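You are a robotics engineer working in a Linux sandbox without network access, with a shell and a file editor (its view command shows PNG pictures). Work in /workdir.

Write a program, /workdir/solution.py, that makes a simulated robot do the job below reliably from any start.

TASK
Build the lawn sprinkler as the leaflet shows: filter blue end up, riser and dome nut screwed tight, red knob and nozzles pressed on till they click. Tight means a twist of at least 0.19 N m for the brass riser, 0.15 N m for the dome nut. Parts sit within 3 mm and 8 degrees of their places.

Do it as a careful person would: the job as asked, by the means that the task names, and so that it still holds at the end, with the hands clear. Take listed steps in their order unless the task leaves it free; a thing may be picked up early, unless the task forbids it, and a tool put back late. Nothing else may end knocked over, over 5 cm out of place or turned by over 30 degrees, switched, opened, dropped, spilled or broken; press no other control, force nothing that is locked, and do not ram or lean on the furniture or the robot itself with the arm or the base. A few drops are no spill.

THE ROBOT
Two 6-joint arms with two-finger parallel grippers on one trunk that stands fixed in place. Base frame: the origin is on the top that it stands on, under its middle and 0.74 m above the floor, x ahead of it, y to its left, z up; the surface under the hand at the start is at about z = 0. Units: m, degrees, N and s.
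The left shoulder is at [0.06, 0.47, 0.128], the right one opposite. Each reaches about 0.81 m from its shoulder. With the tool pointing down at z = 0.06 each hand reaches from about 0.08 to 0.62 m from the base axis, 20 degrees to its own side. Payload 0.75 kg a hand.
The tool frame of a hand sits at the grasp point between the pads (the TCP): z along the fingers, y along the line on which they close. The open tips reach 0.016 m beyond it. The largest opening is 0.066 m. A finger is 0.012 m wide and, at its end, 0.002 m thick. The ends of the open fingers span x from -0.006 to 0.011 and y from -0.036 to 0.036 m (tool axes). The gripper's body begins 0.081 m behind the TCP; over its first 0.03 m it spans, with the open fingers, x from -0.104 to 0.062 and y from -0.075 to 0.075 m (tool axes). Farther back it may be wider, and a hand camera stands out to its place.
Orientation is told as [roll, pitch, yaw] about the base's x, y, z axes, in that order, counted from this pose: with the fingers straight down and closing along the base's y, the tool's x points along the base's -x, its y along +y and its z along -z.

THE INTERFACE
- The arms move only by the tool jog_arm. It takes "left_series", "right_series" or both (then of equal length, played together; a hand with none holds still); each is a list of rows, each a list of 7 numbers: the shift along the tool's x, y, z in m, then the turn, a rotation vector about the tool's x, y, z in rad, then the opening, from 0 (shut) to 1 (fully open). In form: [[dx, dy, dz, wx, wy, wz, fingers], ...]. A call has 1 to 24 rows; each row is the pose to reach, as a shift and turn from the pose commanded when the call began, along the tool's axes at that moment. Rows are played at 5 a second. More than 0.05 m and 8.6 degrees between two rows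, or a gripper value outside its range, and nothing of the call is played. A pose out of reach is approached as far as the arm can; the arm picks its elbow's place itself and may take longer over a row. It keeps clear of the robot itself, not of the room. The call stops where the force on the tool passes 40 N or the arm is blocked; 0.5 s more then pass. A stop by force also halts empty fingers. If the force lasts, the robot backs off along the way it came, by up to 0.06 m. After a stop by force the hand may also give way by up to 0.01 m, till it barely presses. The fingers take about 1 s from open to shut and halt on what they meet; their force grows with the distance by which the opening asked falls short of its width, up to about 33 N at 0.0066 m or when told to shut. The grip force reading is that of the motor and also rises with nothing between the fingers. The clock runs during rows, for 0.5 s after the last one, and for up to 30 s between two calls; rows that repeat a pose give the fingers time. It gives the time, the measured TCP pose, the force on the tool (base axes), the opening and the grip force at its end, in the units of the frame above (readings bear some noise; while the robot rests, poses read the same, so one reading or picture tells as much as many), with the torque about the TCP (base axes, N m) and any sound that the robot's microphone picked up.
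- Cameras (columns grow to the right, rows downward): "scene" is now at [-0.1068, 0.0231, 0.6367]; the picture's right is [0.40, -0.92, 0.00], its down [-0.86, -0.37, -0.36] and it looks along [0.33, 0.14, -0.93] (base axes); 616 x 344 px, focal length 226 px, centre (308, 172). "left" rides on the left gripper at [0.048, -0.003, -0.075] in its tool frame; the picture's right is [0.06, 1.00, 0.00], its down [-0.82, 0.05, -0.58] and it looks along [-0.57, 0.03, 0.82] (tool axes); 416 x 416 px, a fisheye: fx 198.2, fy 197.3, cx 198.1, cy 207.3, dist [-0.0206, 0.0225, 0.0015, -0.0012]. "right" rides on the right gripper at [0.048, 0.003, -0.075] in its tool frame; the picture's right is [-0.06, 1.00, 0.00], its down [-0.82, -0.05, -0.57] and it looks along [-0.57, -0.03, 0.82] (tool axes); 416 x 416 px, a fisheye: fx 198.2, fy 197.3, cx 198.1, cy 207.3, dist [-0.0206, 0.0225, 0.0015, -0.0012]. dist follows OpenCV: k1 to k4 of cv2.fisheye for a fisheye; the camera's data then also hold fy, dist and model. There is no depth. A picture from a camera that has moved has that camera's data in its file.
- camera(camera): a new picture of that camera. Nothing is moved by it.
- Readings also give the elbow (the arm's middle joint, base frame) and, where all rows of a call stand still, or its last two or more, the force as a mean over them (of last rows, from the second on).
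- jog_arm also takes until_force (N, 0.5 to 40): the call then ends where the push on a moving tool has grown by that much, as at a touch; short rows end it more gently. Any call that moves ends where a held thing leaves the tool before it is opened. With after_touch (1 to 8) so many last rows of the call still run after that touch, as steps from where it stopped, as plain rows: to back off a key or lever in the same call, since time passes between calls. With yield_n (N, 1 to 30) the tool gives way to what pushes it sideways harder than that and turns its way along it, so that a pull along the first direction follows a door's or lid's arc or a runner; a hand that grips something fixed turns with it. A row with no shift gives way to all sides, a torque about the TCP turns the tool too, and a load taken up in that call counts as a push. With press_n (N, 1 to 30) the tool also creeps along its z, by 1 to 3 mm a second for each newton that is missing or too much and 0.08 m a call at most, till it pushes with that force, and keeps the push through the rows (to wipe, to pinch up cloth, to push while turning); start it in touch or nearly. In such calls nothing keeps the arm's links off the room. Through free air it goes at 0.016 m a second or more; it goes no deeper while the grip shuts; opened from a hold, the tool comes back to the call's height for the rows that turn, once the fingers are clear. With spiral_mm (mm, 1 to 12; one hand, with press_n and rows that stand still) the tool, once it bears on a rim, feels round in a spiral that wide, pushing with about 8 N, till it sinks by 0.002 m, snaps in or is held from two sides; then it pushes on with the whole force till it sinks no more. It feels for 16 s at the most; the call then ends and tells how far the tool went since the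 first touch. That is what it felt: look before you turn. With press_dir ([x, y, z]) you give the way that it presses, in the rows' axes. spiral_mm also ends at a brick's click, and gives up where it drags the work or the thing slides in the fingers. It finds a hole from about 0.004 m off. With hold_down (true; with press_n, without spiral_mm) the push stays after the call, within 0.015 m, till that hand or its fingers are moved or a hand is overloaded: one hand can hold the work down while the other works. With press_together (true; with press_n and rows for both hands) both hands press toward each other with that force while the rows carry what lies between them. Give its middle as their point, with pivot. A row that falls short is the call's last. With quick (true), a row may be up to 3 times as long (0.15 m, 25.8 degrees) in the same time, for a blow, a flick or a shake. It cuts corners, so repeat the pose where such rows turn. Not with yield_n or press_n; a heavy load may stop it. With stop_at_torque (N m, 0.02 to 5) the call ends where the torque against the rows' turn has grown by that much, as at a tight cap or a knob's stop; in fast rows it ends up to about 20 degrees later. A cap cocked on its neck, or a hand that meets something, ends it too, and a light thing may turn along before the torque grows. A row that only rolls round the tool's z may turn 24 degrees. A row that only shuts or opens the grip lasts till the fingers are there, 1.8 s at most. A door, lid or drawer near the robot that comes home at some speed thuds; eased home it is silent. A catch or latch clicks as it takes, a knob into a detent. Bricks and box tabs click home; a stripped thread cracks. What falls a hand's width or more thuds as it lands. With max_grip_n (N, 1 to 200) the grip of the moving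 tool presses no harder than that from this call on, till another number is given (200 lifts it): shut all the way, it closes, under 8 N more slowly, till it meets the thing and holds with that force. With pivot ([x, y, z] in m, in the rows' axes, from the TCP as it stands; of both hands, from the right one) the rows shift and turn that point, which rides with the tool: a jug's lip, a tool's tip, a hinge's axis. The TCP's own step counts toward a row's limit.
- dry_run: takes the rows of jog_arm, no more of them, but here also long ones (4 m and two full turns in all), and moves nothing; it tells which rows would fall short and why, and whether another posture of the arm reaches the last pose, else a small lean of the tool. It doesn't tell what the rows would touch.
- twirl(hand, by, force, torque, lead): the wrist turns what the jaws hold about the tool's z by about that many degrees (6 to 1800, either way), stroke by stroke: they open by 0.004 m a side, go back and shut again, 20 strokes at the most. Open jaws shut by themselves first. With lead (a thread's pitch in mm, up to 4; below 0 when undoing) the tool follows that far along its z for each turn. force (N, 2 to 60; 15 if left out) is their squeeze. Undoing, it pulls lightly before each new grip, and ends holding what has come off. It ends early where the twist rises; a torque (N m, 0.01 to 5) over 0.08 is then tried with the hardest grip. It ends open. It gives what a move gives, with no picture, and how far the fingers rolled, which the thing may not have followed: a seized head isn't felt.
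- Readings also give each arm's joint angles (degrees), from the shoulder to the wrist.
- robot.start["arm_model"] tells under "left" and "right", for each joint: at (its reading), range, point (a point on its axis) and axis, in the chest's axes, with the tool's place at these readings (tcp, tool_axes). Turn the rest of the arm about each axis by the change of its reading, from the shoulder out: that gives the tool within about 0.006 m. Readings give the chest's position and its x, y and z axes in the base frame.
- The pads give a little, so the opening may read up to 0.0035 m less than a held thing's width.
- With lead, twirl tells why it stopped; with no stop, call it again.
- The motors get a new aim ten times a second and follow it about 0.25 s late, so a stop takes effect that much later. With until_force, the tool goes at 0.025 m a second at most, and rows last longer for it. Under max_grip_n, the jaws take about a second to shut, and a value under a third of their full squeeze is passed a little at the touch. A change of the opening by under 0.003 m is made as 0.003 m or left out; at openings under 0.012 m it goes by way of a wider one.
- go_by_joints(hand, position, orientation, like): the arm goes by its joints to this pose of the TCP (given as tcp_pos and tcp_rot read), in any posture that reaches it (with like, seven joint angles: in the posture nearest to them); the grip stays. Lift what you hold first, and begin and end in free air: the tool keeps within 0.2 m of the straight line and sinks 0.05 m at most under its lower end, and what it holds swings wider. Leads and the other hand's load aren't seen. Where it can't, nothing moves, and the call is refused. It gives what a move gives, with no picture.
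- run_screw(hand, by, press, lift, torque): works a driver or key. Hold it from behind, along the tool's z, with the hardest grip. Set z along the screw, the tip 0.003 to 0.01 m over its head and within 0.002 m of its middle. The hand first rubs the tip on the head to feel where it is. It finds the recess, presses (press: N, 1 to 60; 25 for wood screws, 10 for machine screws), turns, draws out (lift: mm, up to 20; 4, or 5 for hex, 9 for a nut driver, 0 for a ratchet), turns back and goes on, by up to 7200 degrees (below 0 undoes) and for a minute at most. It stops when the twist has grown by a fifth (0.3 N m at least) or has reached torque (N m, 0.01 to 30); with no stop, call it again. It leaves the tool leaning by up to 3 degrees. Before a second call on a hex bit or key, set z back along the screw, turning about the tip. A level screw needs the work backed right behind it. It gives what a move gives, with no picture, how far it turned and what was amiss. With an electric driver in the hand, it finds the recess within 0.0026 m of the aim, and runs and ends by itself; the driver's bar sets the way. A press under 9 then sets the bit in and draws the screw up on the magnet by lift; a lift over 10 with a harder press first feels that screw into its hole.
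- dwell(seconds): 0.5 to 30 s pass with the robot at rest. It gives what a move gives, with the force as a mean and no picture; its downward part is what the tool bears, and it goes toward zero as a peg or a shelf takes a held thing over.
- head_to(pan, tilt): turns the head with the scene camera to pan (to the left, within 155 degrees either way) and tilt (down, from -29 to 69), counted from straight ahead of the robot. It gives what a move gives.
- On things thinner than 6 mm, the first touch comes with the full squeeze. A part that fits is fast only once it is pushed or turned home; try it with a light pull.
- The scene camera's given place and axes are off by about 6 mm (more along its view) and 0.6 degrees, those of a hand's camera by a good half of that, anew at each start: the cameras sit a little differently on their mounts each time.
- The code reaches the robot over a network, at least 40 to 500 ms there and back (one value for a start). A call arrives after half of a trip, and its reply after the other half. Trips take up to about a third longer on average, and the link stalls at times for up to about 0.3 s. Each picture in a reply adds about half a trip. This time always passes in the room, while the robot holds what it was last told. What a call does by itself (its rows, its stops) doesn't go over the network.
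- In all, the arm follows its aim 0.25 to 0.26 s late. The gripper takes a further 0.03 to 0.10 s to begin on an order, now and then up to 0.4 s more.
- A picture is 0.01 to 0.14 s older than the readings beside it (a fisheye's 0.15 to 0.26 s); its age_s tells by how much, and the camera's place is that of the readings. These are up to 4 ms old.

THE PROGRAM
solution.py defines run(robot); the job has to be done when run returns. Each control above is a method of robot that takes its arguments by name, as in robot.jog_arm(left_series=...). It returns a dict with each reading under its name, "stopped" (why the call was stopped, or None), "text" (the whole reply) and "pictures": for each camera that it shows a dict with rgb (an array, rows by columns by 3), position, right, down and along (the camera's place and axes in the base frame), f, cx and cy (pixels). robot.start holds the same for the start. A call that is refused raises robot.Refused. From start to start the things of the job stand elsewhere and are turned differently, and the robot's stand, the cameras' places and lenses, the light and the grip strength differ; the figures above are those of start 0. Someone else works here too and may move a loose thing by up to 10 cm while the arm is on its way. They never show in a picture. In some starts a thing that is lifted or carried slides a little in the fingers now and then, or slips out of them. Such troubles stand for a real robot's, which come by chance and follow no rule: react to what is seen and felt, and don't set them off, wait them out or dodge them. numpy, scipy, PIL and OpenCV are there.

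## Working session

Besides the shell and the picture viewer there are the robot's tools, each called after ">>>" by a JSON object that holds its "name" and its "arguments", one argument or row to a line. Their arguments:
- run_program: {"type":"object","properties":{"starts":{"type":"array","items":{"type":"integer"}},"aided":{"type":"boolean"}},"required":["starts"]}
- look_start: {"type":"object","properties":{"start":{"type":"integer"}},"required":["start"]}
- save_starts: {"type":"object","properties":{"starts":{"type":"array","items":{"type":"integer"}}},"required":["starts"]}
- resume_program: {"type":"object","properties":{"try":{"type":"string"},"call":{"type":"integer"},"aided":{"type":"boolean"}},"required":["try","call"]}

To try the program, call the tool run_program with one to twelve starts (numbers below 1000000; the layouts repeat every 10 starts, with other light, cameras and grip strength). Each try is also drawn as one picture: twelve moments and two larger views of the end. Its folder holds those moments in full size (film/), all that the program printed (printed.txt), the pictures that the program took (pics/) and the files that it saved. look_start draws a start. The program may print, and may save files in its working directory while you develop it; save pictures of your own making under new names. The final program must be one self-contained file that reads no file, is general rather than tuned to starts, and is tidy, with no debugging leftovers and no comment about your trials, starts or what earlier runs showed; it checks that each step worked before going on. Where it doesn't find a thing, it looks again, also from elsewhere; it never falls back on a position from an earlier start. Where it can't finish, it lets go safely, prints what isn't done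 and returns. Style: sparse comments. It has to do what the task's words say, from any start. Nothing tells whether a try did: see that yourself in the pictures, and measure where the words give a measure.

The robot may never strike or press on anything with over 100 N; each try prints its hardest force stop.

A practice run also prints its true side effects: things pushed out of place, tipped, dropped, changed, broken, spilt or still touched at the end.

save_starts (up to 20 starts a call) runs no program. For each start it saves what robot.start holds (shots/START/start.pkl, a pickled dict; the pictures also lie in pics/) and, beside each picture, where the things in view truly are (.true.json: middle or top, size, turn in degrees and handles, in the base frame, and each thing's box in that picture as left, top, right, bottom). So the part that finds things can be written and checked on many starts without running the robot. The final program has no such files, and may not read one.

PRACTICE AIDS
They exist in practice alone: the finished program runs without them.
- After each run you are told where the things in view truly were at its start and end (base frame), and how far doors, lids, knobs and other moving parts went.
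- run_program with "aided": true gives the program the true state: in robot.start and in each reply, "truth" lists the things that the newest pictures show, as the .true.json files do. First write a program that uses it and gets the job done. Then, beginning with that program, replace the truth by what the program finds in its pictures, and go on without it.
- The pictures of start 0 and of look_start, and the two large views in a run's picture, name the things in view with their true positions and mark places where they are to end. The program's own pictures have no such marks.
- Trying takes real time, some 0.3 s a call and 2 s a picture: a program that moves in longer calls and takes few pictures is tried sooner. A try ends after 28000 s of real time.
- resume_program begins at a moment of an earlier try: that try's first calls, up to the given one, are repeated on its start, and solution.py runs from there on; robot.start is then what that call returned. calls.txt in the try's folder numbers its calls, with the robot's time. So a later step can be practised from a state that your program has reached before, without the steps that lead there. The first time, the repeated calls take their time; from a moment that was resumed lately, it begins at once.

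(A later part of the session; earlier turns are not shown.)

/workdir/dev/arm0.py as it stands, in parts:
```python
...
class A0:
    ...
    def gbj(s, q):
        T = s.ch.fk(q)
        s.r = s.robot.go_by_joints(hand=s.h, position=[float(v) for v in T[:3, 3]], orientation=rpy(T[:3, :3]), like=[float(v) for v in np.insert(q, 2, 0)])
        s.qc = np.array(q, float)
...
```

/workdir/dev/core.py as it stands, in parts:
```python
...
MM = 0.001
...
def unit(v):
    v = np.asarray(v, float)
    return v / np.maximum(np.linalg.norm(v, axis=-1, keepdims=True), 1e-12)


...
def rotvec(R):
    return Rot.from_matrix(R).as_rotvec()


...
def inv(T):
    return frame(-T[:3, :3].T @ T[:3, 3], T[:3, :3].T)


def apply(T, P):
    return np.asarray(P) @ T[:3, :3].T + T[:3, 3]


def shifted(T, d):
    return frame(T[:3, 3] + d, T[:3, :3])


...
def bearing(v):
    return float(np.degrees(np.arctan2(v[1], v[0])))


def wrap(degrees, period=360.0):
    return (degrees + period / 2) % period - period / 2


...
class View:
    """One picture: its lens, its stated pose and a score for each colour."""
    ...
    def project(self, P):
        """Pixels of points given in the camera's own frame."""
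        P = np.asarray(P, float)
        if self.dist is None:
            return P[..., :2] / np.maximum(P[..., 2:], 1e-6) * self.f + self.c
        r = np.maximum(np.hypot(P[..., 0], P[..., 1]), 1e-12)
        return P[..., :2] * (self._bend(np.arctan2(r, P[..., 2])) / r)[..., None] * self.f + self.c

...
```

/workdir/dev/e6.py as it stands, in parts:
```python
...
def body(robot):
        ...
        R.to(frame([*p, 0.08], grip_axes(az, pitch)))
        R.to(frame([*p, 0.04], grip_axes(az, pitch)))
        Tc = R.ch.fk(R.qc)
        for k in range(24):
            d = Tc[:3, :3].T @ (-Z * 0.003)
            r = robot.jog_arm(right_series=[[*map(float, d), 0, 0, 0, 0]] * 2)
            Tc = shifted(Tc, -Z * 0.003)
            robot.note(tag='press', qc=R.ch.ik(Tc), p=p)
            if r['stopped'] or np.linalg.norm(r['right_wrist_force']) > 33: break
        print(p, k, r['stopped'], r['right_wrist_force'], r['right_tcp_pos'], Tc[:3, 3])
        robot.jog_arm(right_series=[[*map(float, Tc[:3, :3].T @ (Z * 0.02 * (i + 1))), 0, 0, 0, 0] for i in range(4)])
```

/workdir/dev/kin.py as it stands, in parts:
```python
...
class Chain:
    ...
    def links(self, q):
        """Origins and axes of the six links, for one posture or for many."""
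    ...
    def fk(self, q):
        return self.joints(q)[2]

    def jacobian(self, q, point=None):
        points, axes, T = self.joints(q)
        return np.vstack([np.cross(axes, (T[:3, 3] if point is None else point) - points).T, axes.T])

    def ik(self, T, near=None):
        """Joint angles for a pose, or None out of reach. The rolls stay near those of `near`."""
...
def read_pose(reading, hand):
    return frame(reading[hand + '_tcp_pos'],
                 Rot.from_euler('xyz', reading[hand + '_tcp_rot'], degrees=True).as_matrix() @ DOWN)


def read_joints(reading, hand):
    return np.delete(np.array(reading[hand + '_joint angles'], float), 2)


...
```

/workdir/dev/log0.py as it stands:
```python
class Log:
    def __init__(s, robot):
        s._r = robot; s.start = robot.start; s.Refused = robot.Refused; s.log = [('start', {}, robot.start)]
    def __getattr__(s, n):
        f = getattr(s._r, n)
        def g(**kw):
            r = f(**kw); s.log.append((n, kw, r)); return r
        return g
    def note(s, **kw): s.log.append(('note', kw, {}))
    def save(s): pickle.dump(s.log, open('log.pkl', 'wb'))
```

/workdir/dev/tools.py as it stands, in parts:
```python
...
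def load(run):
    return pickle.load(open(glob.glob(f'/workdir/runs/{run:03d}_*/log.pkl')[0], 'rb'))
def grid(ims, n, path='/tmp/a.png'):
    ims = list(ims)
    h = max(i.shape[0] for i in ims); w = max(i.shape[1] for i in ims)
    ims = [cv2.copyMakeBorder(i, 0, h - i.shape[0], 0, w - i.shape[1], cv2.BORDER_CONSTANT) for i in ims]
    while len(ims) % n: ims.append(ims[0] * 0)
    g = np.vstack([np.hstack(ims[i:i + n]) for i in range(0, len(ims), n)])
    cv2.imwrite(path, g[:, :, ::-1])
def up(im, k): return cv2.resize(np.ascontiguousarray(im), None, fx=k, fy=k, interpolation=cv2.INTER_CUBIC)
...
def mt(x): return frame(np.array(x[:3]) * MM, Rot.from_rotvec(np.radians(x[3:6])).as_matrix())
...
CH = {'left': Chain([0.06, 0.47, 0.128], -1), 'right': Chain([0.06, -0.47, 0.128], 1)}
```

```bash
cd /workdir; cat > /tmp/t3.py <<'E'
import sys,re; sys.path.insert(0,'dev')
from tools import *
L=load(9); ch=CH['right']
prev=None
for i,(n,kw,r) in enumerate(L):
    if n=='note':
        r=L[i-1][2]; q=ch.ik(read_pose(r,'right')); w=np.r_[r['right_wrist_force'],r['right_moment']]
        if kw['p']!=prev: print()
        prev=kw['p']
        print(np.array(r['right_tcp_pos'])*1000, kw['qc']-q, ch.jacobian(q).T@w, w[:3])
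D=pickle.load(open('runs/009_start16/dry.pkl','rb'))
import collections
print(collections.Counter((t,re.sub(r'[\d.]+ (m|deg)','',x)[:120]) for t,a,b,x in D).most_common(20))
E
python3 /tmp/t3.py
```

```text
[ 402.3 -199.9   41.7] [ 0.23 -0.24 -0.31 -0.14  0.14 -0.1 ] [-0.23 -0.79 -0.7  -0.07 -0.14  0.02] [0.9 0.1 1.7]
[ 402.4 -200.3   38.8] [ 0.28 -0.21 -0.34 -0.14  0.14 -0.05] [-0.07 -0.71 -0.84  0.01 -0.27  0.02] [1.2 0.8 1.4]
[ 402.5 -199.9   35.4] [ 0.25 -0.24 -0.37 -0.14  0.31 -0.08] [-0.23 -0.81 -0.59 -0.06 -0.03  0.03] [ 0.6 -0.1  1.9]
[ 402.3 -200.    32.6] [ 0.2  -0.19 -0.41 -0.02  0.3  -0.19] [-0.21 -0.73 -0.7  -0.06 -0.14  0.04] [1.  0.3 1.6]
[ 401.9 -200.2   30.2] [ 0.19 -0.07 -0.48 -0.03  0.25 -0.1 ] [-0.23 -0.55 -0.6  -0.04 -0.17  0.06] [1.  0.3 1.1]
[ 401.5 -200.3   27.1] [ 0.16 -0.02 -0.59 -0.03  0.31 -0.12] [-0.01 -0.47 -0.19  0.03  0.11  0.03] [-0.2 -0.1  1.3]
[ 401.8 -200.3   24.2] [ 0.19 -0.11 -0.42 -0.02  0.13 -0.1 ] [-0.17 -0.72 -0.56  0.   -0.07  0.07] [0.5 0.1 1.6]
[ 402.2 -200.3   21.2] [ 0.22 -0.17 -0.33 -0.02  0.09 -0.07] [-0.25 -0.67 -0.47 -0.05 -0.01  0.08] [ 0.5 -0.1  1.6]
[ 402.2 -199.6   18.4] [ 0.15 -0.22 -0.19 -0.02  0.01 -0.14] [-0.08 -0.68 -0.75  0.01 -0.23  0.05] [1.  0.7 1.3]
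[ 402.3 -199.8   16.3] [ 0.18 -0.07 -0.25 -0.03  0.02 -0.11] [-0.33 -0.51 -0.33 -0.15 -0.   -0.  ] [ 0.6 -0.5  1.2]
[ 402.2 -199.7   15.6] [ 0.16  0.16 -0.12 -0.03 -0.34 -0.13] [-0.49 -4.58 -2.37 -0.14  0.34  0.05] [ 0.  -1.3 11.2]
[ 402.2 -199.8   15.6] [ 0.17  0.53 -0.07 -0.03 -0.65 -0.11] [ 0.07 -5.42 -2.39  0.12  0.71  0.06] [-2.  -1.2 13.7]
[ 402.1 -199.8   15.6] [ 0.16  0.96 -0.13 -0.04 -0.83 -0.12] [-0.47 -7.29 -2.32 -0.12  1.54  0.06] [-4.3 -4.6 19.2]
[ 402.1 -199.8   15.6] [ 0.16  1.27  0.02 -0.04 -1.29 -0.12] [-0.04 -8.78 -2.3   0.01  2.21  0.01] [-7.1 -5.7 23.6]
[ 402.1 -199.8   15.6] [ 0.16  1.58  0.16 -0.04 -1.74 -0.12] [ -0.14 -10.68  -2.59   0.01   2.83   0.03] [-9.1 -7.5 28.9]
[ 402.1 -199.9   15.6] [ 0.18  2.07 -0.   -0.05 -1.77 -0.1 ] [ -0.27 -12.42  -3.56  -0.01   2.88   0.06] [-9.1 -7.8 33.1]

[ 502.1 -280.2   42. ] [ 0.19 -0.45  0.03 -0.17 -0.29  0.05] [ 0.35 -0.43 -0.57  0.13 -0.2   0.01] [0.9 1.2 0.8]
[ 502.  -280.3   38.9] [ 0.19 -0.44 -0.01 -0.17 -0.27  0.06] [-0.32 -0.77 -0.7  -0.14 -0.16 -0.  ] [ 1.2 -0.2  1.5]
[ 501.8 -280.2   35.5] [ 0.17 -0.45 -0.07 -0.17 -0.19  0.04] [ 0.06 -0.93 -0.81  0.03 -0.19  0.03] [0.9 0.6 1.8]
[ 501.9 -280.1   33. ] [ 0.17 -0.44  0.01 -0.17 -0.28  0.04] [-0.15 -0.86 -0.64 -0.04 -0.06  0.02] [0.7 0.  1.8]
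[ 501.4 -280.1   28.7] [ 0.14 -0.53 -0.11 -0.16 -0.18  0.01] [ 0.09 -0.24 -0.18  0.03 -0.02  0.02] [0.1 0.3 0.5]
[ 501.8 -280.3   25.8] [ 0.18 -0.52 -0.11 -0.17 -0.09  0.06] [-0.12 -0.53 -0.32 -0.02  0.03  0.04] [ 0.2 -0.1  1.2]
[ 502.2 -280.1   22.8] [ 0.18 -0.6   0.04 -0.17 -0.16  0.06] [-0.04 -0.43 -0.33 -0.07 -0.03  0.01] [0.4 0.1 0.9]
[ 502.2 -280.1   19.7] [ 0.18 -0.62  0.05 -0.18 -0.15  0.06] [-0.33 -0.6  -0.42 -0.11 -0.02  0.04] [ 0.6 -0.4  1.3]
[ 502.5 -279.8   17.3] [ 0.16 -0.64  0.21 -0.18 -0.29  0.04] [ 0.13 -0.76 -0.62  0.05 -0.11  0.02] [0.6 0.6 1.5]
[ 502. -280.   16.] [ 0.16 -0.34  0.04 -0.19 -0.32  0.05] [-0.12 -2.65 -1.38 -0.06  0.15  0.01] [-0.1 -0.3  5.8]
[ 502.  -280.    15.9] [ 0.16 -0.09  0.21 -0.19 -0.74  0.05] [ 0.16 -5.41 -2.85  0.08  0.31  0.05] [-0.4  0.3 11.9]
[ 502.  -280.    15.9] [ 0.17  0.24  0.27 -0.2  -1.03  0.06] [ 0.14 -6.67 -2.92  0.05  0.79  0.03] [-2.5 -0.7 15.1]
[ 501.9 -280.1   15.9] [ 0.18  0.59  0.28 -0.22 -1.29  0.08] [ 0.03 -7.72 -2.6   0.02  1.49  0.02] [-5.4 -2.2 18.2]
[ 501.9 -280.1   15.9] [ 0.19  0.98  0.22 -0.24 -1.42  0.1 ] [-0.22 -8.86 -3.15 -0.07  1.6   0.01] [-5.4 -2.8 20.8]
[ 501.9 -280.1   15.9] [ 0.19  1.32  0.26 -0.26 -1.7   0.11] [  0.21 -10.16  -3.22   0.13   2.13   0.01] [-7.9 -2.9 24.2]
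[ 501.8 -280.1   15.9] [ 0.16  1.74  0.15 -0.17 -1.8   0.04] [ -0.07 -11.72  -3.87  -0.01   2.28   0.05] [-8.5 -3.7 27.7]
[ 501.8 -280.1   15.9] [ 0.16  2.03  0.29 -0.17 -2.22  0.04] [ -0.44 -13.02  -2.98  -0.17   3.5    0.  ] [-13.5  -6.8  31.9]

[ 303.6 -279.6   41.4] [ 0.3  -0.41  0.15  0.1  -0.34  0.04] [ 0.09 -0.73 -0.79 -0.03 -0.14 -0.06] [0.5 0.5 2.2]
[ 302.4 -279.6   38.1] [ 0.16 -0.35  0.01  0.11 -0.36 -0.11] [-0.16 -0.52 -0.35 -0.15  0.04 -0.04] [ 0.3 -0.6  1.8]
[ 302.1 -279.7   35.2] [ 0.14 -0.29 -0.04  0.11 -0.36 -0.03] [ 0.14 -0.57 -0.55  0.03 -0.03 -0.04] [0.1 0.5 1.9]
[ 302.1 -279.8   32.8] [ 0.16 -0.15 -0.08  0.11 -0.36 -0.01] [-0.16 -0.42 -0.29 -0.18  0.05 -0.06] [ 0.4 -0.6  1.5]
[ 302.5 -279.2   30.1] [ 0.12 -0.22  0.08  0.11 -0.46 -0.05] [-0.2  -0.59 -0.87 -0.17 -0.21 -0.06] [1.6 0.2 1.7]
[ 302.3 -279.3   25.9] [ 0.11 -0.46  0.11  0.12 -0.44 -0.07] [ 0.05 -0.58 -0.51 -0.02 -0.02 -0.04] [0.2 0.2 1.9]
[ 302.8 -278.8   23.6] [ 0.09 -0.37  0.16  0.11 -0.39 -0.08] [-0.04 -0.19 -0.28 -0.07 -0.05 -0.03] [0.5 0.1 0.6]
[ 302.9 -278.5   20.8] [ 0.06 -0.38  0.23  0.11 -0.45 -0.12] [ 0.05 -0.61 -0.79 -0.01 -0.19 -0.01] [0.8 0.8 1.7]
[ 302.8 -279.1   17.6] [ 0.14 -0.34  0.12  0.11 -0.38 -0.04] [-0.11 -0.61 -0.61 -0.09 -0.08 -0.02] [0.7 0.  1.9]
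[ 302.9 -278.8   15.6] [ 0.1  -0.29  0.32  0.12 -0.73 -0.08] [-0.48 -1.74 -1.11 -0.25  0.16  0.01] [ 0.7 -1.4  6.1]
[ 302.9 -278.8   15.6] [ 0.1   0.14  0.5   0.12 -1.34 -0.08] [-0.29 -4.36 -2.23 -0.09  0.75  0.02] [-1.4 -2.2 15.9]
[ 302.8 -278.8   15.6] [ 0.1   0.7   0.51  0.11 -1.7  -0.08] [-0.18 -5.87 -2.05 -0.08  1.66 -0.  ] [-4.5 -4.3 22.8]
[ 302.8 -278.9   15.5] [ 0.11  1.19  0.58  0.11 -2.17 -0.06] [-0.12 -9.17 -2.41 -0.09  3.01 -0.02] [-9.3 -7.9 36.3]

[ 501.3 -277.1   42.1] [-0.22 -0.4  -0.12 -0.6  -0.06  0.43] [-0.01 -0.41 -0.32  0.04 -0.04  0.02] [0.1 0.  0.9]
[ 501.4 -277.6   40.4] [-0.21 -0.2  -0.17  0.17 -0.01 -0.26] [-0.19 -0.53 -0.24  0.   -0.04 -0.  ] [-0.2 -0.6  1.3]
[ 501.7 -277.1   36.5] [-0.24 -0.39 -0.16 -1.64  0.15  1.45] [ 0.37 -0.46 -0.14  0.05  0.15  0.03] [-0.8  0.5  1.2]
[ 501.6 -277.2   33.7] [-0.2  -0.35 -0.1  -0.78 -0.05  0.69] [-0.13 -0.68 -0.52  0.01 -0.09 -0.01] [ 0.3 -0.3  1.4]
[ 500.7 -277.8   30.8] [-0.18 -0.19 -0.41 -2.58  0.07  2.37] [-0.18 -0.4  -0.3   0.05 -0.07  0.04] [ 0.2 -0.3  0.9]
[ 500.2 -278.1   26.8] [-0.19 -0.27 -0.3   0.81 -0.09 -0.79] [-0.15 -0.24  0.11 -0.06 -0.08 -0.05] [-0.8 -0.7  0.6]
[ 500.  -277.9   22.7] [-0.19 -0.44 -0.21  1.74 -0.22 -1.93] [ 0.27 -0.78 -0.54  0.05  0.07  0.02] [-0.2  0.5  1.6]
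[ 500.9 -277.7   20.2] [-0.23 -0.48 -0.12  0.86 -0.01 -1.02] [ 0.34 -0.55 -0.07  0.02  0.21  0.01] [-1.1  0.2  1.5]
[ 500.8 -277.9   16.1] [-0.14 -0.63 -0.04  1.86 -0.2  -2.01] [-0.15 -0.6  -0.17  0.04 -0.05  0.04] [-0.6 -0.5  1.5]
[ 501.4 -277.5   13.2] [-0.19 -0.71 -0.   -0.19 -0.06  0.14] [ 0.09 -0.17  0.17  0.01  0.1   0.02] [-0.9 -0.2  0.6]
[ 502.5 -277.9   12.5] [-0.16 -0.47  0.04 -0.41  0.07  0.13] [-0.36 -1.16 -0.79  0.05 -0.1   0.02] [ 0.3 -0.7  2.4]
[ 503.6 -278.2   11.8] [-0.07 -0.24  0.17  1.08  0.06 -1.17] [-0.11 -1.73 -0.9   0.04 -0.    0.01] [-0.7 -0.5  3.9]
[ 504.1 -278.5   11.3] [ 0.05  0.08  0.19  2.67 -0.09 -2.61] [ 0.16 -2.54 -1.74  0.11  0.21  0.04] [0.  0.4 5.3]
[ 505.4 -279.3    9.9] [ 0.16  0.21  0.22  1.11  0.   -1.23] [-0.31 -2.89 -1.12  0.06  0.12  0.02] [-2.2 -1.7  6.7]
[ 506.  -279.4    9.4] [ 0.12  0.54  0.3   3.36  0.25 -3.61] [-0.6  -4.04 -2.16  0.12  0.08  0.04] [-1.2 -1.8  8.9]
[ 507.6 -280.4    8.3] [ 0.37  0.68  0.33  1.72  0.04 -1.96] [-0.65 -5.03 -1.92  0.17  0.23  0.1 ] [-3.8 -3.  11.8]
[ 508.7 -280.7    7.4] [ 0.48  0.88  0.38  1.52 -0.03 -1.86] [-0.86 -5.77 -2.36  0.12  0.29  0.02] [-3.7 -3.6 13.4]
[ 509.7 -281.6    6.4] [ 0.59  1.12  0.4   1.59  0.06 -1.94] [-1.32 -6.26 -2.3   0.15  0.21  0.05] [-4.5 -4.9 14.8]
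[ 511.1 -282.     5.3] [ 0.76  1.26  0.43  0.67 -0.17 -0.92] [-0.86 -7.14 -2.41  0.13  0.54  0.03] [-6.2 -4.7 17. ]
[ 513.3 -283.8    2.9] [ 1.09  1.19  0.62  0.69 -0.3  -1.08] [-1.36 -7.43 -3.89  0.3   0.77  0.13] [-1.8 -3.8 16.5]
[ 514.4 -284.7    2. ] [ 1.23  1.42  0.59  0.24 -0.34 -0.7 ] [-1.45 -7.61 -4.23  0.28  0.88  0.08] [-1.  -3.7 16.7]
[ 515.7 -285.4    0.9] [ 1.38  1.61  0.69  1.07 -0.33 -1.52] [-1.93 -8.36 -4.52  0.31  0.91  0.09] [-1.1 -4.9 18.5]
[ 516.6 -285.8    0.1] [ 1.45  1.86  0.66  0.62 -0.35 -1.26] [-2.24 -9.08 -4.74  0.34  1.01  0.1 ] [-1.6 -5.8 20.2]
[ 518.  -286.7   -1. ] [ 1.66  2.03  0.71  1.   -0.5  -1.65] [-2.03 -9.81 -4.58  0.36  1.19  0.15] [-3.6 -6.2 22.3]
[(('mast', "right hand would fall short: row 4 (row 4: the arm would meet the robot's body; short by  and rees; no clear posture rea"), 99), (('self', "right hand would fall short: row 4 (row 4: the arm would meet the robot's body; short by  and rees; no clear posture rea"), 71), (('mast', "right hand would fall short: row 2, 3, 4 (row 2: the arm would meet the robot's body; short by  and rees; no clear postu"), 51), (('self', "right hand would fall short: row 3, 4 (row 3: the arm would meet the robot's body; short by  and rees; no clear posture "), 27), (('mast', "right hand would fall short: row 3, 4 (row 3: the arm would meet the robot's body; short by  and rees; no clear posture "), 26), (('mast', 'right hand would fall short: row 3, 4 (row 3: joint 6 at its end (1 is at the shoulder); short by  and rees; no clear po'), 11), (('self', 'right hand would fall short: row 3, 4 (row 3: joint 6 at its end (1 is at the shoulder); short by  and rees; no clear po'), 4), (('mast', 'right hand would fall short: row 3, 4 (row 3: the arm is stretched; short by  and rees; no clear posture reaches the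 las'), 1), (('mast', 'right hand would fall short: row 4 (row 4: joint 6 at its end (1 is at the shoulder); short by  and rees; no clear postu'), 1), (('self', "right hand would fall short: row 2, 3, 4 (row 2: the arm would meet the robot's body; short by  and rees; no clear postu"), 1)]
```

```bash
cd /workdir; cat > /tmp/t3.py <<'E'
import sys,re; sys.path.insert(0,'dev')
from tools import *
st=pickle.load(open('shots/16/start.pkl','rb')); v=View(st['pictures']['scene']); im=up(v.raw,2)
for p in ([.502,-.28,0],[.511,-.272,0],[.4,-.2,0]):
    cv2.circle(im,tuple((v.project(apply(inv(v.pose),p))*2).astype(int)),4,(255,0,0),-1)
grid([im,cv2.imread(sorted(glob.glob('runs/009_start16/film/*'))[-1])[:,:,::-1]],2)
E
python3 /tmp/t3.py
```

```text
(no output)
```

View /tmp/a.png

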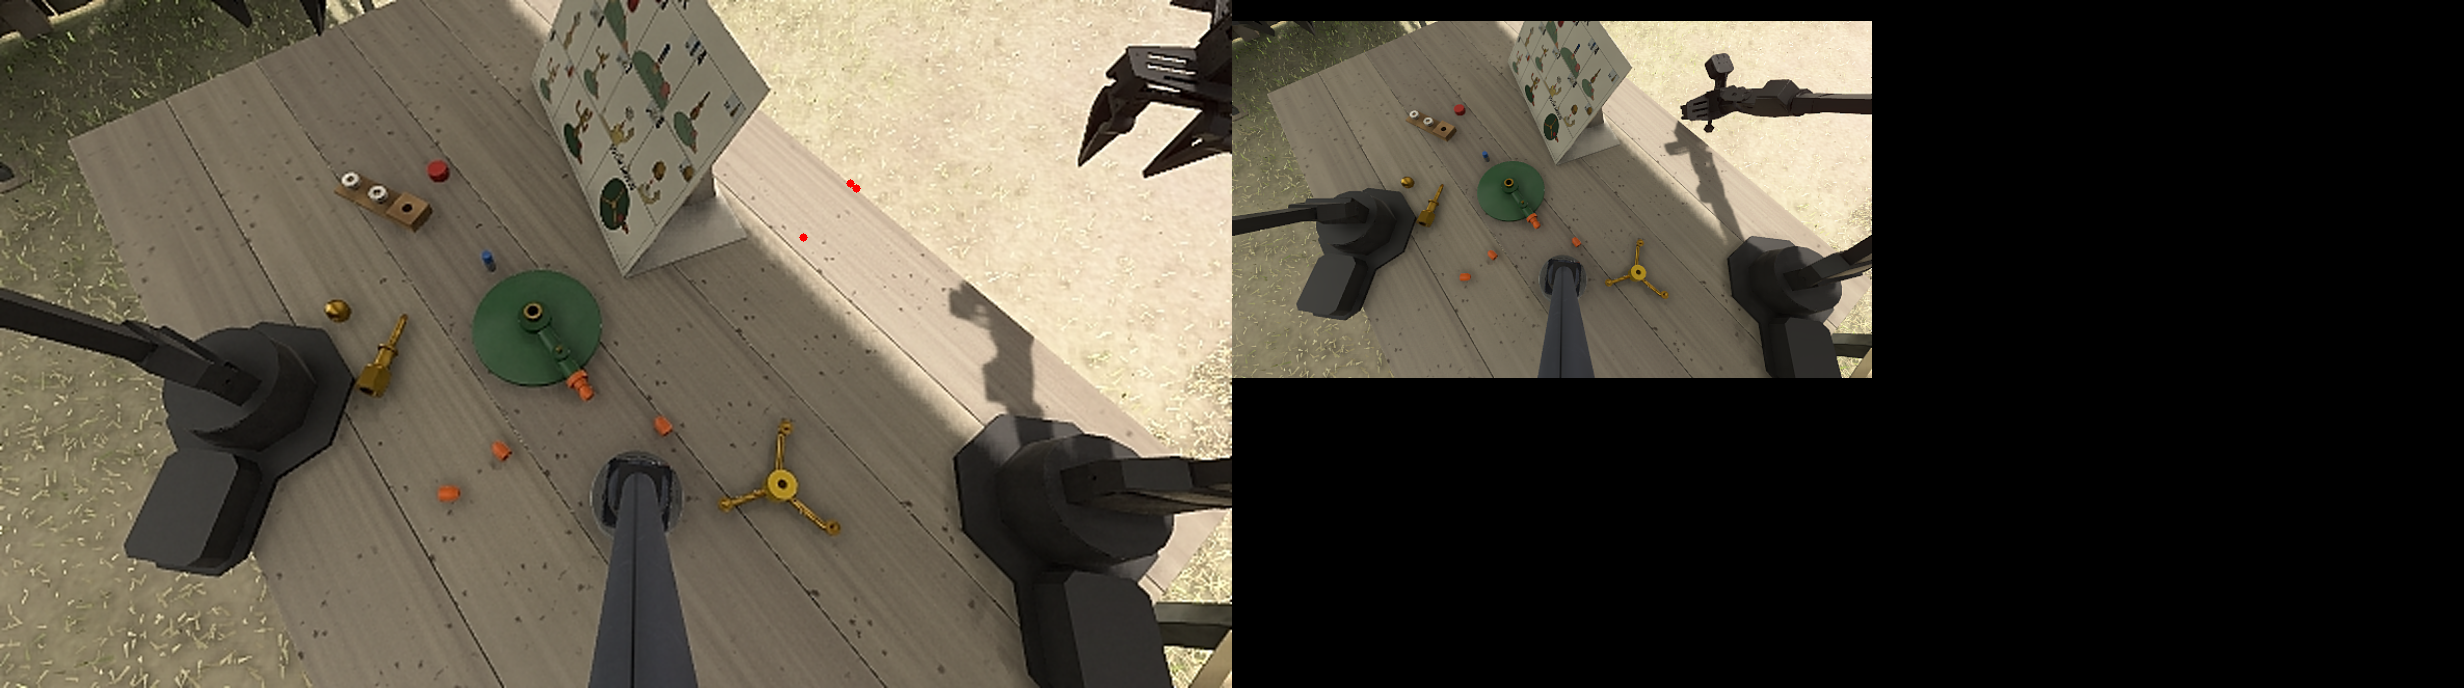

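```bash
cd /workdir; cat > /tmp/t3.py <<'E'
import sys,re; sys.path.insert(0,'dev')
from tools import *
ch=CH['right']
D=pickle.load(open('runs/009_start16/dry.pkl','rb'))
B=[]
for t,a,b,x in D:
    m=re.search(r"row 4: the arm would meet the robot's body; short by ([\d.]+) m and ([\d.]+)",x)
    if m:
        s=float(m[1]); T=shifted(b,unit(a[:3,3]-b[:3,3])*s); B.append((t,T,float(m[2])))
    elif 'row 3: the arm would meet' in x: B.append((t+'X',a,0))
pickle.dump(B,open('/tmp/B.pkl','wb'))
for tag,c in (('mast',np.zeros(3)),('self',np.array([.06,-.47,0]))):
  out=[]
  for t,T,dg in B:
    if t!=tag: continue
    p=T[:3,3]-c; pitch=np.degrees(np.arctan2(T[2,0]*-1,-T[2,2])); az=bearing(T[:3,1])-90
    out.append((round(pitch),round(p[2],2),round(wrap(az-bearing(-p))),round(bearing(p)),round(np.hypot(*p[:2])*1000)))
  out.sort()
  last=None
  for o in out:
    if o[:2]!=last: print('\n',tag,o[:2],end=': '); last=o[:2]
    print(f'rel{o[2]}@{o[3]}={o[4]}',end=' ')
E
python3 /tmp/t3.py
```

```text
 mast (-30, np.float64(0.02)): rel-153@-32=72 rel-149@-53=86 rel-144@-51=83 rel-3@-4=268 rel83@12=153 rel85@8=152 rel115@-37=178 rel120@21=100 
 mast (-30, np.float64(0.1)): rel-160@-51=87 rel-158@-71=159 rel-133@-47=81 rel-83@-52=145 rel61@44=224 rel70@24=177 
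 mast (-30, np.float64(0.2)): rel-152@-42=76 
 mast (0, np.float64(0.02)): rel-118@-22=168 rel-108@-28=172 rel-102@-27=170 rel-95@-18=167 rel-95@-9=165 rel-73@-22=168 rel-66@-17=165 rel-57@-27=170 rel-53@-42=188 rel-46@14=189 rel-44@-35=180 rel-11@-12=165 rel27@-34=176 rel99@18=195 rel127@-9=169 rel127@0=169 rel131@5=174 rel142@0=169 rel163@-57=229 rel168@-29=172 
 mast (0, np.float64(0.1)): rel-154@-59=236 rel-133@-65=266 rel-95@-12=165 rel-75@-28=172 rel-72@-49=203 rel-56@-26=172 rel-25@-7=167 rel15@-24=168 rel30@-15=166 rel131@-22=171 rel154@-54=221 rel163@-61=247 rel163@-22=167 rel173@-42=187 
 mast (0, np.float64(0.2)): rel-169@-26=170 rel-146@-25=168 rel-29@-56=227 rel-24@-45=196 rel17@-18=166 rel36@-62=249 rel84@5=180 rel114@-27=172 rel143@-21=171 
 mast (20, np.float64(0.02)): rel-124@37=231 rel-122@-17=206 rel-91@-5=159 rel-80@31=157 rel-67@2=131 rel-56@24=125 rel-41@-42=161 rel-40@-20=126 rel-31@5=104 rel-11@5=106 rel-8@1=103 rel51@-63=150 rel147@-41=225 rel156@16=265 
 mast (20, np.float64(0.1)): rel-125@-9=200 rel-95@30=173 rel-39@-38=150 rel52@-57=134 rel81@-71=194 rel137@-34=211 
 mast (20, np.float64(0.2)): rel-152@4=224 rel-77@16=141 rel-60@-3=127 rel-32@-44=159 rel-24@-27=116 rel1@-2=101 rel6@-31=102 
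 mast (20, np.float64(0.35)): rel-5@-35=113 
 mast (45, np.float64(0.02)): rel-98@34=113 rel-80@-3=126 rel-69@-3=100 rel40@-64=77 rel96@-90=142 
 mast (45, np.float64(0.1)): rel-76@-28=173 rel-21@-64=196 
 mast (45, np.float64(0.2)): rel-137@-12=269 rel-129@18=217 rel-103@-19=213 rel-47@-58=237 
 mast (45, np.float64(0.35)): rel-138@-2=254 rel-110@-30=263 
 self (-30, np.float64(0.02)): rel-156@69=202 rel-134@56=141 rel-129@9=156 rel-46@32=207 rel46@7=203 rel50@93=205 rel120@0=166 rel129@34=154 
 self (-30, np.float64(0.1)): rel-177@69=112 rel-24@10=135 rel112@12=113 
 self (-20, np.float64(0.02)): rel-157@32=134 rel-68@24=202 rel-56@59=220 rel-54@2=198 rel6@32=260 rel62@4=189 rel104@8=172 rel112@17=168 rel164@57=130 rel166@76=124 rel167@50=129 
 self (-20, np.float64(0.1)): rel30@18=109 rel37@51=112 rel57@84=137 rel84@66=136 rel117@83=139 rel134@0=141 rel148@4=133 rel170@68=105 
 self (0, np.float64(0.02)): rel-140@31=172 rel-81@27=182 rel-64@3=174 rel-59@34=181 rel-41@35=174 rel19@5=152 rel30@57=151 rel49@48=175 rel52@8=174 rel71@54=180 rel72@60=177 rel112@57=177 rel137@64=173 rel154@59=161 rel163@55=152 rel168@61=148 rel176@26=133 
 self (0, np.float64(0.1)): rel-167@2=125 rel-162@55=112 rel-100@38=113 rel-97@71=138 rel-82@27=125 rel-60@13=135 rel-41@60=96 rel61@45=119 rel70@8=131 rel75@50=148 rel101@19=126 rel104@73=135 rel174@14=118 
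 self (30, np.float64(0.02)): rel-151@39=199 rel-140@78=198 rel-110@57=204 rel-74@45=170 rel-54@66=157 rel-22@29=125 rel41@14=148 rel67@31=170 rel76@54=210 
 self (30, np.float64(0.1)): rel-47@65=138 rel-18@19=112 
```

```bash
cd /workdir; python3 - <<'E'
import sys,re; sys.path.insert(0,'dev')
from tools import *
B=pickle.load(open('/tmp/B.pkl','rb')); ch=CH['right']
Q=np.array([ch.ik(T) for t,T,d in B if t=='mast']); print(np.sort(Q[:,0]).round(1))
for t,T,d in B:
    q=ch.ik(T)
    if t=='mast' and q[0]<75.5: print(q, T[:3,3], T[:3,2])
L=load(8)
print([ (kw['hand'],round(kw['like'][0]),r['left_joint angles'][0]) for n,kw,r in L if n=='go_by_joints' and kw['like'][0]>65])
E
cat > dev/e7.py <<'E'
def body(robot):
    A = {h: A0(robot, h, np.zeros(6)) for h in CH}
    for a in A.values(): a.gbj(np.array([0, -30, 100, 0, 90, 0.]))
    for h, a in A.items():
        T0 = a.ch.fk(a.qc)
        for q23 in ((-30, 100, 90), (-60, 120, 60), (0, 110, 70), (-10, 60, 90), (-20, 140, 60), (20, 80, 80), (-80, 140, 90)):
            for sgn in (1, -1):
                Q = [[0, q23[0], q23[1], 0, q23[2], 0]] + [[sgn * k, q23[0], q23[1], 0, q23[2], 0] for k in (20, 40, 60, 70, 74, 76, 78, 80, 84, 88, 92, 96, 100, 110, 120, 140)]
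                rows = [[*map(float, D[:3, 3]), *map(float, rotvec(D[:3, :3])), 1] for D in [inv(T0) @ a.ch.fk(np.array(q, float)) for q in Q]]
                print(h, q23, sgn, robot.dry_run(**{h + '_series': rows})['text'][20:200])
    a = A['right']
    for q1 in (76, 80, 90, 100):
        try:
            a.gbj(np.array([q1, -30, 120, 0, 90, 0.])); print(q1, a.r['right_joint angles'])
        except robot.Refused as e: print(q1, e)
E
cat dev/core.py dev/kin.py dev/log0.py dev/arm0.py dev/e7.py > solution.py
```

```text
[73.2 75.8 75.9 75.9 75.9 76.1 76.2 76.2 76.2 76.3 76.3 76.4 76.4 76.4 76.4 76.5 76.5 76.5 76.5 76.5 76.5 76.5 76.5 76.5 76.5 76.5 76.6 76.6 76.6 76.6 76.6 76.6 76.6 76.6 76.7
 76.7 76.7 76.7 76.7 76.7 76.7 76.7 76.7 76.7 76.7 76.7 76.8 76.8 76.8 76.8 76.8 76.8 76.8 76.8 76.8 76.8 76.8 76.8 76.8 76.8 76.8 76.8 76.8 76.8 76.9 76.9 76.9 76.9 76.9 76.9
 76.9 76.9 76.9 76.9 76.9 76.9 76.9 76.9 76.9 76.9 76.9 76.9 76.9 76.9 77.  77.  77.  77.  77.  77.  77.  77.  77.  77.  77.  77.  77.  77.  77.1]
[  73.22   20.94  117.83   60.     54.21 -126.18] [ 0.03 -0.07  0.02] [-0.65  0.28 -0.71]
[('left', 75, 74.5), ('left', 75, 74.7), ('left', 75, 74.7), ('left', 74, 73.6), ('left', 74, 73.7), ('left', 74, 73.8)]
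```

>>> {"name": "run_program", "arguments": {
  "starts": [16],
  "aided": true
}}

```text
start 16: the program ran to its end; ended at 14 s after 34 calls; force stops 0; side effects: none; picture: runs/010_start16/film.png
truly, at the start (base frame, m): sprinkler foot middle [0.191, 0.141, 0.023], turned -138.0 degrees; water filter middle [0.287, 0.236, 0.018], turned 124.0 degrees; nylon bush middle [0.398, 0.469, 0.018], turned -112.0 degrees; nylon bush middle [0.38, 0.423, 0.018], turned -112.0 degrees; sprinkler rotor middle [0.028, -0.174, 0.016], turned 146.0 degrees; brass riser middle [0.141, 0.334, 0.013], turned -4.0 degrees; spray nozzle middle [0.037, 0.165, 0.008], turned -126.0 degrees; spray nozzle middle [-0.019, 0.211, 0.008], turned 99.0 degrees; spray nozzle middle [0.093, -0.022, 0.008], turned -139.0 degrees; dome nut middle [0.191, 0.42, 0.012], turned -55.0 degrees; flow knob middle [0.442, 0.353, 0.008], turned 166.0 degrees; parts board middle [0.379, 0.421, 0.01], turned -112.0 degrees; leaflet middle [0.525, 0.07, 0.133], turned -151.0 degrees
truly, at the end (base frame, m): sprinkler foot middle [0.191, 0.141, 0.023], turned -138.0 degrees; water filter middle [0.287, 0.236, 0.018], turned 124.0 degrees; nylon bush middle [0.398, 0.469, 0.018], turned -112.0 degrees; nylon bush middle [0.38, 0.423, 0.018], turned -112.0 degrees; sprinkler rotor middle [0.028, -0.174, 0.016], turned 146.0 degrees; brass riser middle [0.141, 0.334, 0.013], turned -4.0 degrees; spray nozzle middle [0.037, 0.165, 0.008], turned -126.0 degrees; spray nozzle middle [-0.019, 0.211, 0.008], turned 99.0 degrees; spray nozzle middle [0.093, -0.022, 0.008], turned -139.0 degrees; dome nut middle [0.191, 0.42, 0.012], turned -55.0 degrees; flow knob middle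 [0.442, 0.353, 0.008], turned 166.0 degrees; parts board middle [0.379, 0.421, 0.01], turned -112.0 degrees
 the robot's body; short by 0.004 m and 1.0 degrees; no clear posture reaches the last pose from h
right (-60, 120, 60) -1 l short: row 5, 6, 7, 8, 9, 10, 11, 12, 13, 14, 15, 16, 17 (row 5: the arm would meet the robot's body; short by 0.019 m and 5.0 degrees; no clear posture reaches the last pose fro
right (0, 110, 70) 1 l short: row 8, 9, 10, 11, 12, 13, 14, 15, 16, 17 (row 8: the arm would meet the robot's body; short by 0.008 m and 1.0 degrees; no clear posture reaches the last pose from here)
right (0, 110, 70) -1 l short: row 5, 6, 7, 8, 9, 10, 11, 12, 13, 14, 15, 16, 17 (row 5: the arm would meet the robot's body; short by 0.028 m and 5.0 degrees; no clear posture reaches the last pose fro
right (-10, 60, 90) 1 l short: row 8, 9, 10, 11, 12, 13, 14, 15, 16, 17 (row 8: the arm would meet the robot's body; short by 0.01 m and 2.0 degrees; no clear posture reaches the last pose from here; it
right (-10, 60, 90) -1 l short: row 5, 6, 7, 8, 9, 10, 11, 12, 13, 14, 15, 16, 17 (row 5: the arm would meet the robot's body; short by 0.028 m and 4.0 degrees; no clear posture reaches the last pose fro
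right (-20, 140, 60) 1 l short: row 8, 9, 10, 11, 12, 13, 14, 15, 16, 17 (row 8: the arm would meet the robot's body; short by 0.005 m and 1.0 degrees; no clear posture reaches the last pose from here)
right (-20, 140, 60) -1 l short: row 5, 6, 7, 8, 9, 10, 11, 12, 13, 14, 15, 16, 17 (row 5: the arm would meet the robot's body; short by 0.02 m and 5.0 degrees; no clear posture reaches the last pose from
right (20, 80, 80) 1 l short: row 8, 9, 10, 11, 12, 13, 14, 15, 16, 17 (row 8: the arm would meet the robot's body; short by 0.011 m and 1.0 degrees; no clear posture reaches the last pose from here)
right (20, 80, 80) -1 l short: row 5, 6, 7, 8, 9, 10, 11, 12, 13, 14, 15, 16, 17 (row 5: the arm would meet the robot's body; short by 0.035 m and 5.0 degrees; no clear posture reaches the last pose fro
right (-80, 140, 90) 1 l short: row 9, 10, 11, 12, 13, 14, 15, 16, 17 (row 9: the arm would meet the robot's body; short by 0.003 m and 3.0 degrees; no clear posture reaches the last pose from here; it d
right (-80, 140, 90) -1 l short: row 5, 6, 7, 8, 9, 10, 11, 12, 13, 14, 15, 16, 17 (row 5: the arm would meet the robot's body; short by 0.005 m and 4.0 degrees; no clear posture reaches the last pose fro
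76 [75.6, -29.5, 0.0, 120.2, 0.0, 90.0, -0.2]
80 it found no way there; nothing moved
90 it found no way there; nothing moved
100 it found no way there; nothing moved
```

```bash
cd /workdir; cut -c1-140 runs/010_start16/printed.txt | sed 's/10, 11, 12.*17//' | head -16; python3 - <<'E'
import json,glob
import numpy as np
seen={}
for s in range(10,20):
    t=json.load(open(f'shots/{s}/pics/000_scene.true.json'))['things']
    for c in ('left','right'):
        for x in json.load(open(f'shots/{s}/pics/000_{c}.true.json'))['things']:
            if not any(x['centre']==y['centre'] for y in t): t.append(x)
    print(s%10,' '.join(f"{x['name'].split()[-1][:4]}({x['centre'][0]:.2f},{x['centre'][1]:.2f},{x['yaw']:.0f}|{np.degrees(np.arctan2(0.47-abs(x['centre'][1]),x['centre'][0]-0.06)):.0f})" for x in t))
E
```

```text
left (-30, 100, 90) 1  short: row 8, 9,  (row 8: the arm would meet the robot's body; short by 0.006 m and 1.0
left (-30, 100, 90) -1  short: row 5, 6, 7, 8, 9,  (row 5: the arm would meet the robot's body; short by 0.02 
left (-60, 120, 60) 1  short: row 7, 8, 9,  (row 7: the arm would meet the robot's body; short by 0.009 m and 
left (-60, 120, 60) -1  short: row 5, 6, 7, 8, 9,  (row 5: the arm would meet the robot's body; short by 0.024
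left (0, 110, 70) 1  short: row 8, 9,  (row 8: the arm would meet the robot's body; short by 0.009 m and 1.0 d
left (0, 110, 70) -1  short: row 5, 6, 7, 8, 9,  (row 5: the arm would meet the robot's body; short by 0.028 m
left (-10, 60, 90) 1  short: row 8, 9,  (row 8: the arm would meet the robot's body; short by 0.01 m and 2.0 d
left (-10, 60, 90) -1  short: row 5, 6, 7, 8, 9,  (row 5: the arm would meet the robot's body; short by 0.03 m
left (-20, 140, 60) 1  short: row 8, 9,  (row 8: the arm would meet the robot's body; short by 0.005 m and 1.0
left (-20, 140, 60) -1  short: row 5, 6, 7, 8, 9,  (row 5: the arm would meet the robot's body; short by 0.02 
left (20, 80, 80) 1  short: row 8, 9,  (row 8: the arm would meet the robot's body; short by 0.011 m and 1.0 d
left (20, 80, 80) -1  short: row 5, 6, 7, 8, 9,  (row 5: the arm would meet the robot's body; short by 0.035 m
left (-80, 140, 90) 1  short: row  (row 10: the arm would meet the robot's body; short by 0.007 m and 6.0 degr
left (-80, 140, 90) -1  short: row 5, 6, 7, 8, 9,  (row 5: the arm would meet the robot's body; short by 0.004
right (-30, 100, 90) 1 l short: row 8, 9,  (row 8: the arm would meet the robot's body; short by 0.006 m and 1
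right (-30, 100, 90) -1 l short: row 5, 6, 7, 8, 9,  (row 5: the arm would meet the robot's body; short by 0.0
0 foot(0.16,0.07,-90|76) filt(0.09,-0.24,-89|83) bush(0.35,-0.16,108|46) bush(0.34,-0.12,108|52) roto(0.31,0.34,-76|28) rise(0.03,-0.11,-17|95) nozz(0.28,0.20,-6|52) nozz(0.20,0.52,153|-22) nozz(0.20,0.21,16|61) nut(0.35,0.09,-105|53) knob(0.22,-0.26,-132|54) boar(0.34,-0.12,108|52)
1 foot(0.35,0.12,134|50) filt(0.44,-0.10,47|45) bush(0.17,-0.08,35|74) bush(0.21,-0.05,35|70) roto(0.52,0.34,32|16) rise(0.55,0.04,-88|42) nozz(0.48,0.18,161|34) nozz(0.48,-0.01,53|48) nozz(0.60,0.22,158|25) nut(0.42,-0.04,-31|50) knob(0.39,-0.13,-137|46) leaf(0.23,0.30,58|46) boar(0.21,-0.05,35|70)
2 foot(0.30,0.02,43|62) filt(0.68,-0.21,-162|23) bush(0.63,-0.18,96|27) bush(0.62,-0.13,96|31) roto(0.11,0.23,-124|78) rise(0.38,-0.12,-168|48) nozz(0.49,0.06,-156|44) nozz(0.39,0.16,-126|44) nozz(0.14,0.12,35|78) nut(0.52,-0.40,-43|9) knob(0.46,-0.28,24|26) boar(0.62,-0.13,96|31) leaf(0.18,-0.26,144|61)
3 foot(0.49,0.08,46|42) filt(0.46,-0.30,-145|24) bush(0.56,-0.18,109|30) bush(0.55,-0.14,109|34) roto(0.10,0.11,140|84) rise(0.37,-0.14,-65|47) nozz(0.29,0.29,-30|37) nozz(0.07,0.23,-43|86) nozz(0.31,0.11,-23|55) nut(0.53,-0.28,86|22) knob(0.41,-0.24,100|34) boar(0.55,-0.13,109|35) leaf(0.26,-0.37,131|27)
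4 foot(0.42,0.10,34|46) filt(0.28,0.14,-26|57) bush(0.22,-0.20,35|59) bush(0.26,-0.17,35|56) roto(0.50,0.34,36|17) rise(0.28,-0.01,-57|65) nozz(0.43,-0.11,7|44) nozz(0.66,0.29,-145|16) nozz(0.66,0.21,27|23) nut(0.18,-0.02,37|76) knob(0.19,0.11,-102|70) boar(0.26,-0.17,35|56)
5 foot(0.32,0.02,-44|60) filt(0.30,-0.13,-99|55) bush(0.50,-0.14,127|37) roto(0.13,0.17,-128|76) rise(0.52,-0.26,-54|24) nozz(0.16,0.34,23|52) nozz(0.07,0.01,-69|88) nozz(0.10,0.34,23|73) nut(0.60,-0.14,161|32) knob(0.40,-0.22,-31|37) leaf(0.18,-0.30,150|55)
6 foot(0.19,0.14,-138|68) filt(0.29,0.24,124|46) bush(0.40,0.47,-112|0) bush(0.38,0.42,-112|8) roto(0.03,-0.17,146|96) rise(0.14,0.33,-4|59) nozz(0.04,0.17,-126|94) nozz(-0.02,0.21,99|107) nozz(0.09,-0.02,-139|86) nut(0.19,0.42,-55|21) knob(0.44,0.35,166|17) boar(0.38,0.42,-112|9) leaf(0.53,0.07,-151|41)
7 foot(0.30,-0.10,24|57) filt(0.16,-0.35,169|49) bush(0.22,-0.39,84|28) bush(0.23,-0.34,84|39) roto(0.07,0.19,74|88) rise(0.08,-0.10,77|88) nozz(0.22,0.14,-140|64) nozz(0.13,0.07,66|80) nozz(0.20,0.30,24|50) nut(0.25,-0.47,35|-1) knob(0.30,-0.38,164|20) boar(0.23,-0.33,84|40)
8 foot(0.29,0.11,-103|57) filt(0.04,-0.14,-26|94) bush(0.11,-0.17,92|81) bush(0.11,-0.12,92|82) roto(0.01,0.27,147|104) rise(0.29,-0.37,-149|24) nozz(0.21,0.28,121|50) nozz(0.06,0.12,-175|90) nozz(0.32,0.27,87|37) nut(0.19,-0.33,75|46) knob(-0.01,-0.30,178|111)
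9 foot(0.39,0.11,42|47) filt(0.52,-0.01,-118|45) bush(0.15,-0.13,73|76) bush(0.16,-0.08,73|75) roto(0.48,0.41,-113|7) rise(0.15,-0.26,157|67) nozz(0.61,0.20,141|26) nozz(0.32,0.21,143|45) nozz(0.66,0.08,43|33) nut(0.47,0.01,-120|48) knob(0.20,0.07,150|70) leaf(0.14,0.25,38|69) boar(0.16,-0.08,73|76)
```

```bash
cd /workdir; cat > /tmp/t3.py <<'E'
import sys,re; sys.path.insert(0,'dev')
from tools import *
L=load(8)
offL=np.array([-0.61,0.05,-0.39,3.25,-0.91,1.13]); offR=np.array([-0.98,-0.16,0.41,1.38,0.95,-0.37]); mR=mt([-4.05,1.93,3.33,0.23,-0.25,-0.01])
FINGER=[(-0.5,1.5,12.5,3),(5.5,1.5,12.5,3),(-2.5,4,4,4),(7,4,4,4),(-6,8,-8,6),(8,8,-8,6),(-9,13,-25,10),(10,13,-25,10),(-12,18,-48,15),(12,18,-48,15),(-12,14,-70,14),(12,14,-70,14)]
HAND=[(x,y,-98,18) for x in(-15,15) for y in(-58,-29,0,29,58)]+[(48,0,-82,15),(-50,0,-112,22),(-82,0,-108,27),(0,0,-128,38),(0,0,-165,33),(0,0,-200,38)]
def spheres(ch,q,gap):
    pts,R=ch.links(q); T=ch.fk(q)
    S=[(apply(T,np.array([x,s*(y+gap/2),z])*MM),r*MM) for x,y,z,r in FINGER for s in(1,-1)]+[(apply(T,np.array(p[:3])*MM),p[3]*MM) for p in HAND]
    for x,z,r in ((0,80,30),(0,130,22),(0,170,22),(0,210,22),(5,250,26),(20,295,36),(60,300,36)): S.append((pts[1]+R[1]@np.array([x,0,z])*MM,r*MM))
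    for z,r in ((45,32),(90,22),(130,22),(170,26),(210,30),(255,32)): S.append((pts[2]+R[2]@np.array([0,0,z])*MM,r*MM))
    return S
def show(v,S,k):
    im=up((255*(v.raw/255)**0.6).astype(np.uint8),k)
    for c,r in S:
        c=apply(inv(v.pose),c)
        if c[2]<0.02: continue
        u=unit(np.cross(c,[0.1,0.9,0.2])); w=unit(np.cross(c,u)); a=np.linspace(0,6.3,30)[:,None]
        cv2.polylines(im,[((v.project(c+r*(u*np.cos(a)+w*np.sin(a)))+.5)*k).astype(np.int32)],False,(255,0,255),1)
    return im
ims=[]
for i,(n,kw,r) in enumerate(L):
    if n=='note' and kw.get('tag')=='hand':
        rd=L[i-1][2]; v=View(L[i+1][2]['pictures']['right']); T=read_pose(rd,'right'); q=CH['right'].ik(T)
        v.pose=CH['right'].fk(q+offR)@mR@inv(T)@v.pose
        ch=Chain([0.0604,0.4644,0.128],-1)
        ims.append(show(v,spheres(ch,read_joints(rd,'left')+offL,rd['left_finger_gap']*1000),2)[::-1,::-1])
grid(ims,3)
ims=[]
for s in (11,13,15,19):
    st=pickle.load(open(f'shots/{s}/start.pkl','rb')); v=View(st['pictures']['scene'])
    S=sum([spheres(CH[h],read_joints(st,h),66) for h in CH],[])
    S+=[(np.array([-0.28*z,0,z]),0.028) for z in np.arange(0.03,0.5,0.05)]
    ims.append(show(v,S,1.6))
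grid(ims,2,'/tmp/b.png')
E
python3 /tmp/t3.py
```

```text
(no output)
```

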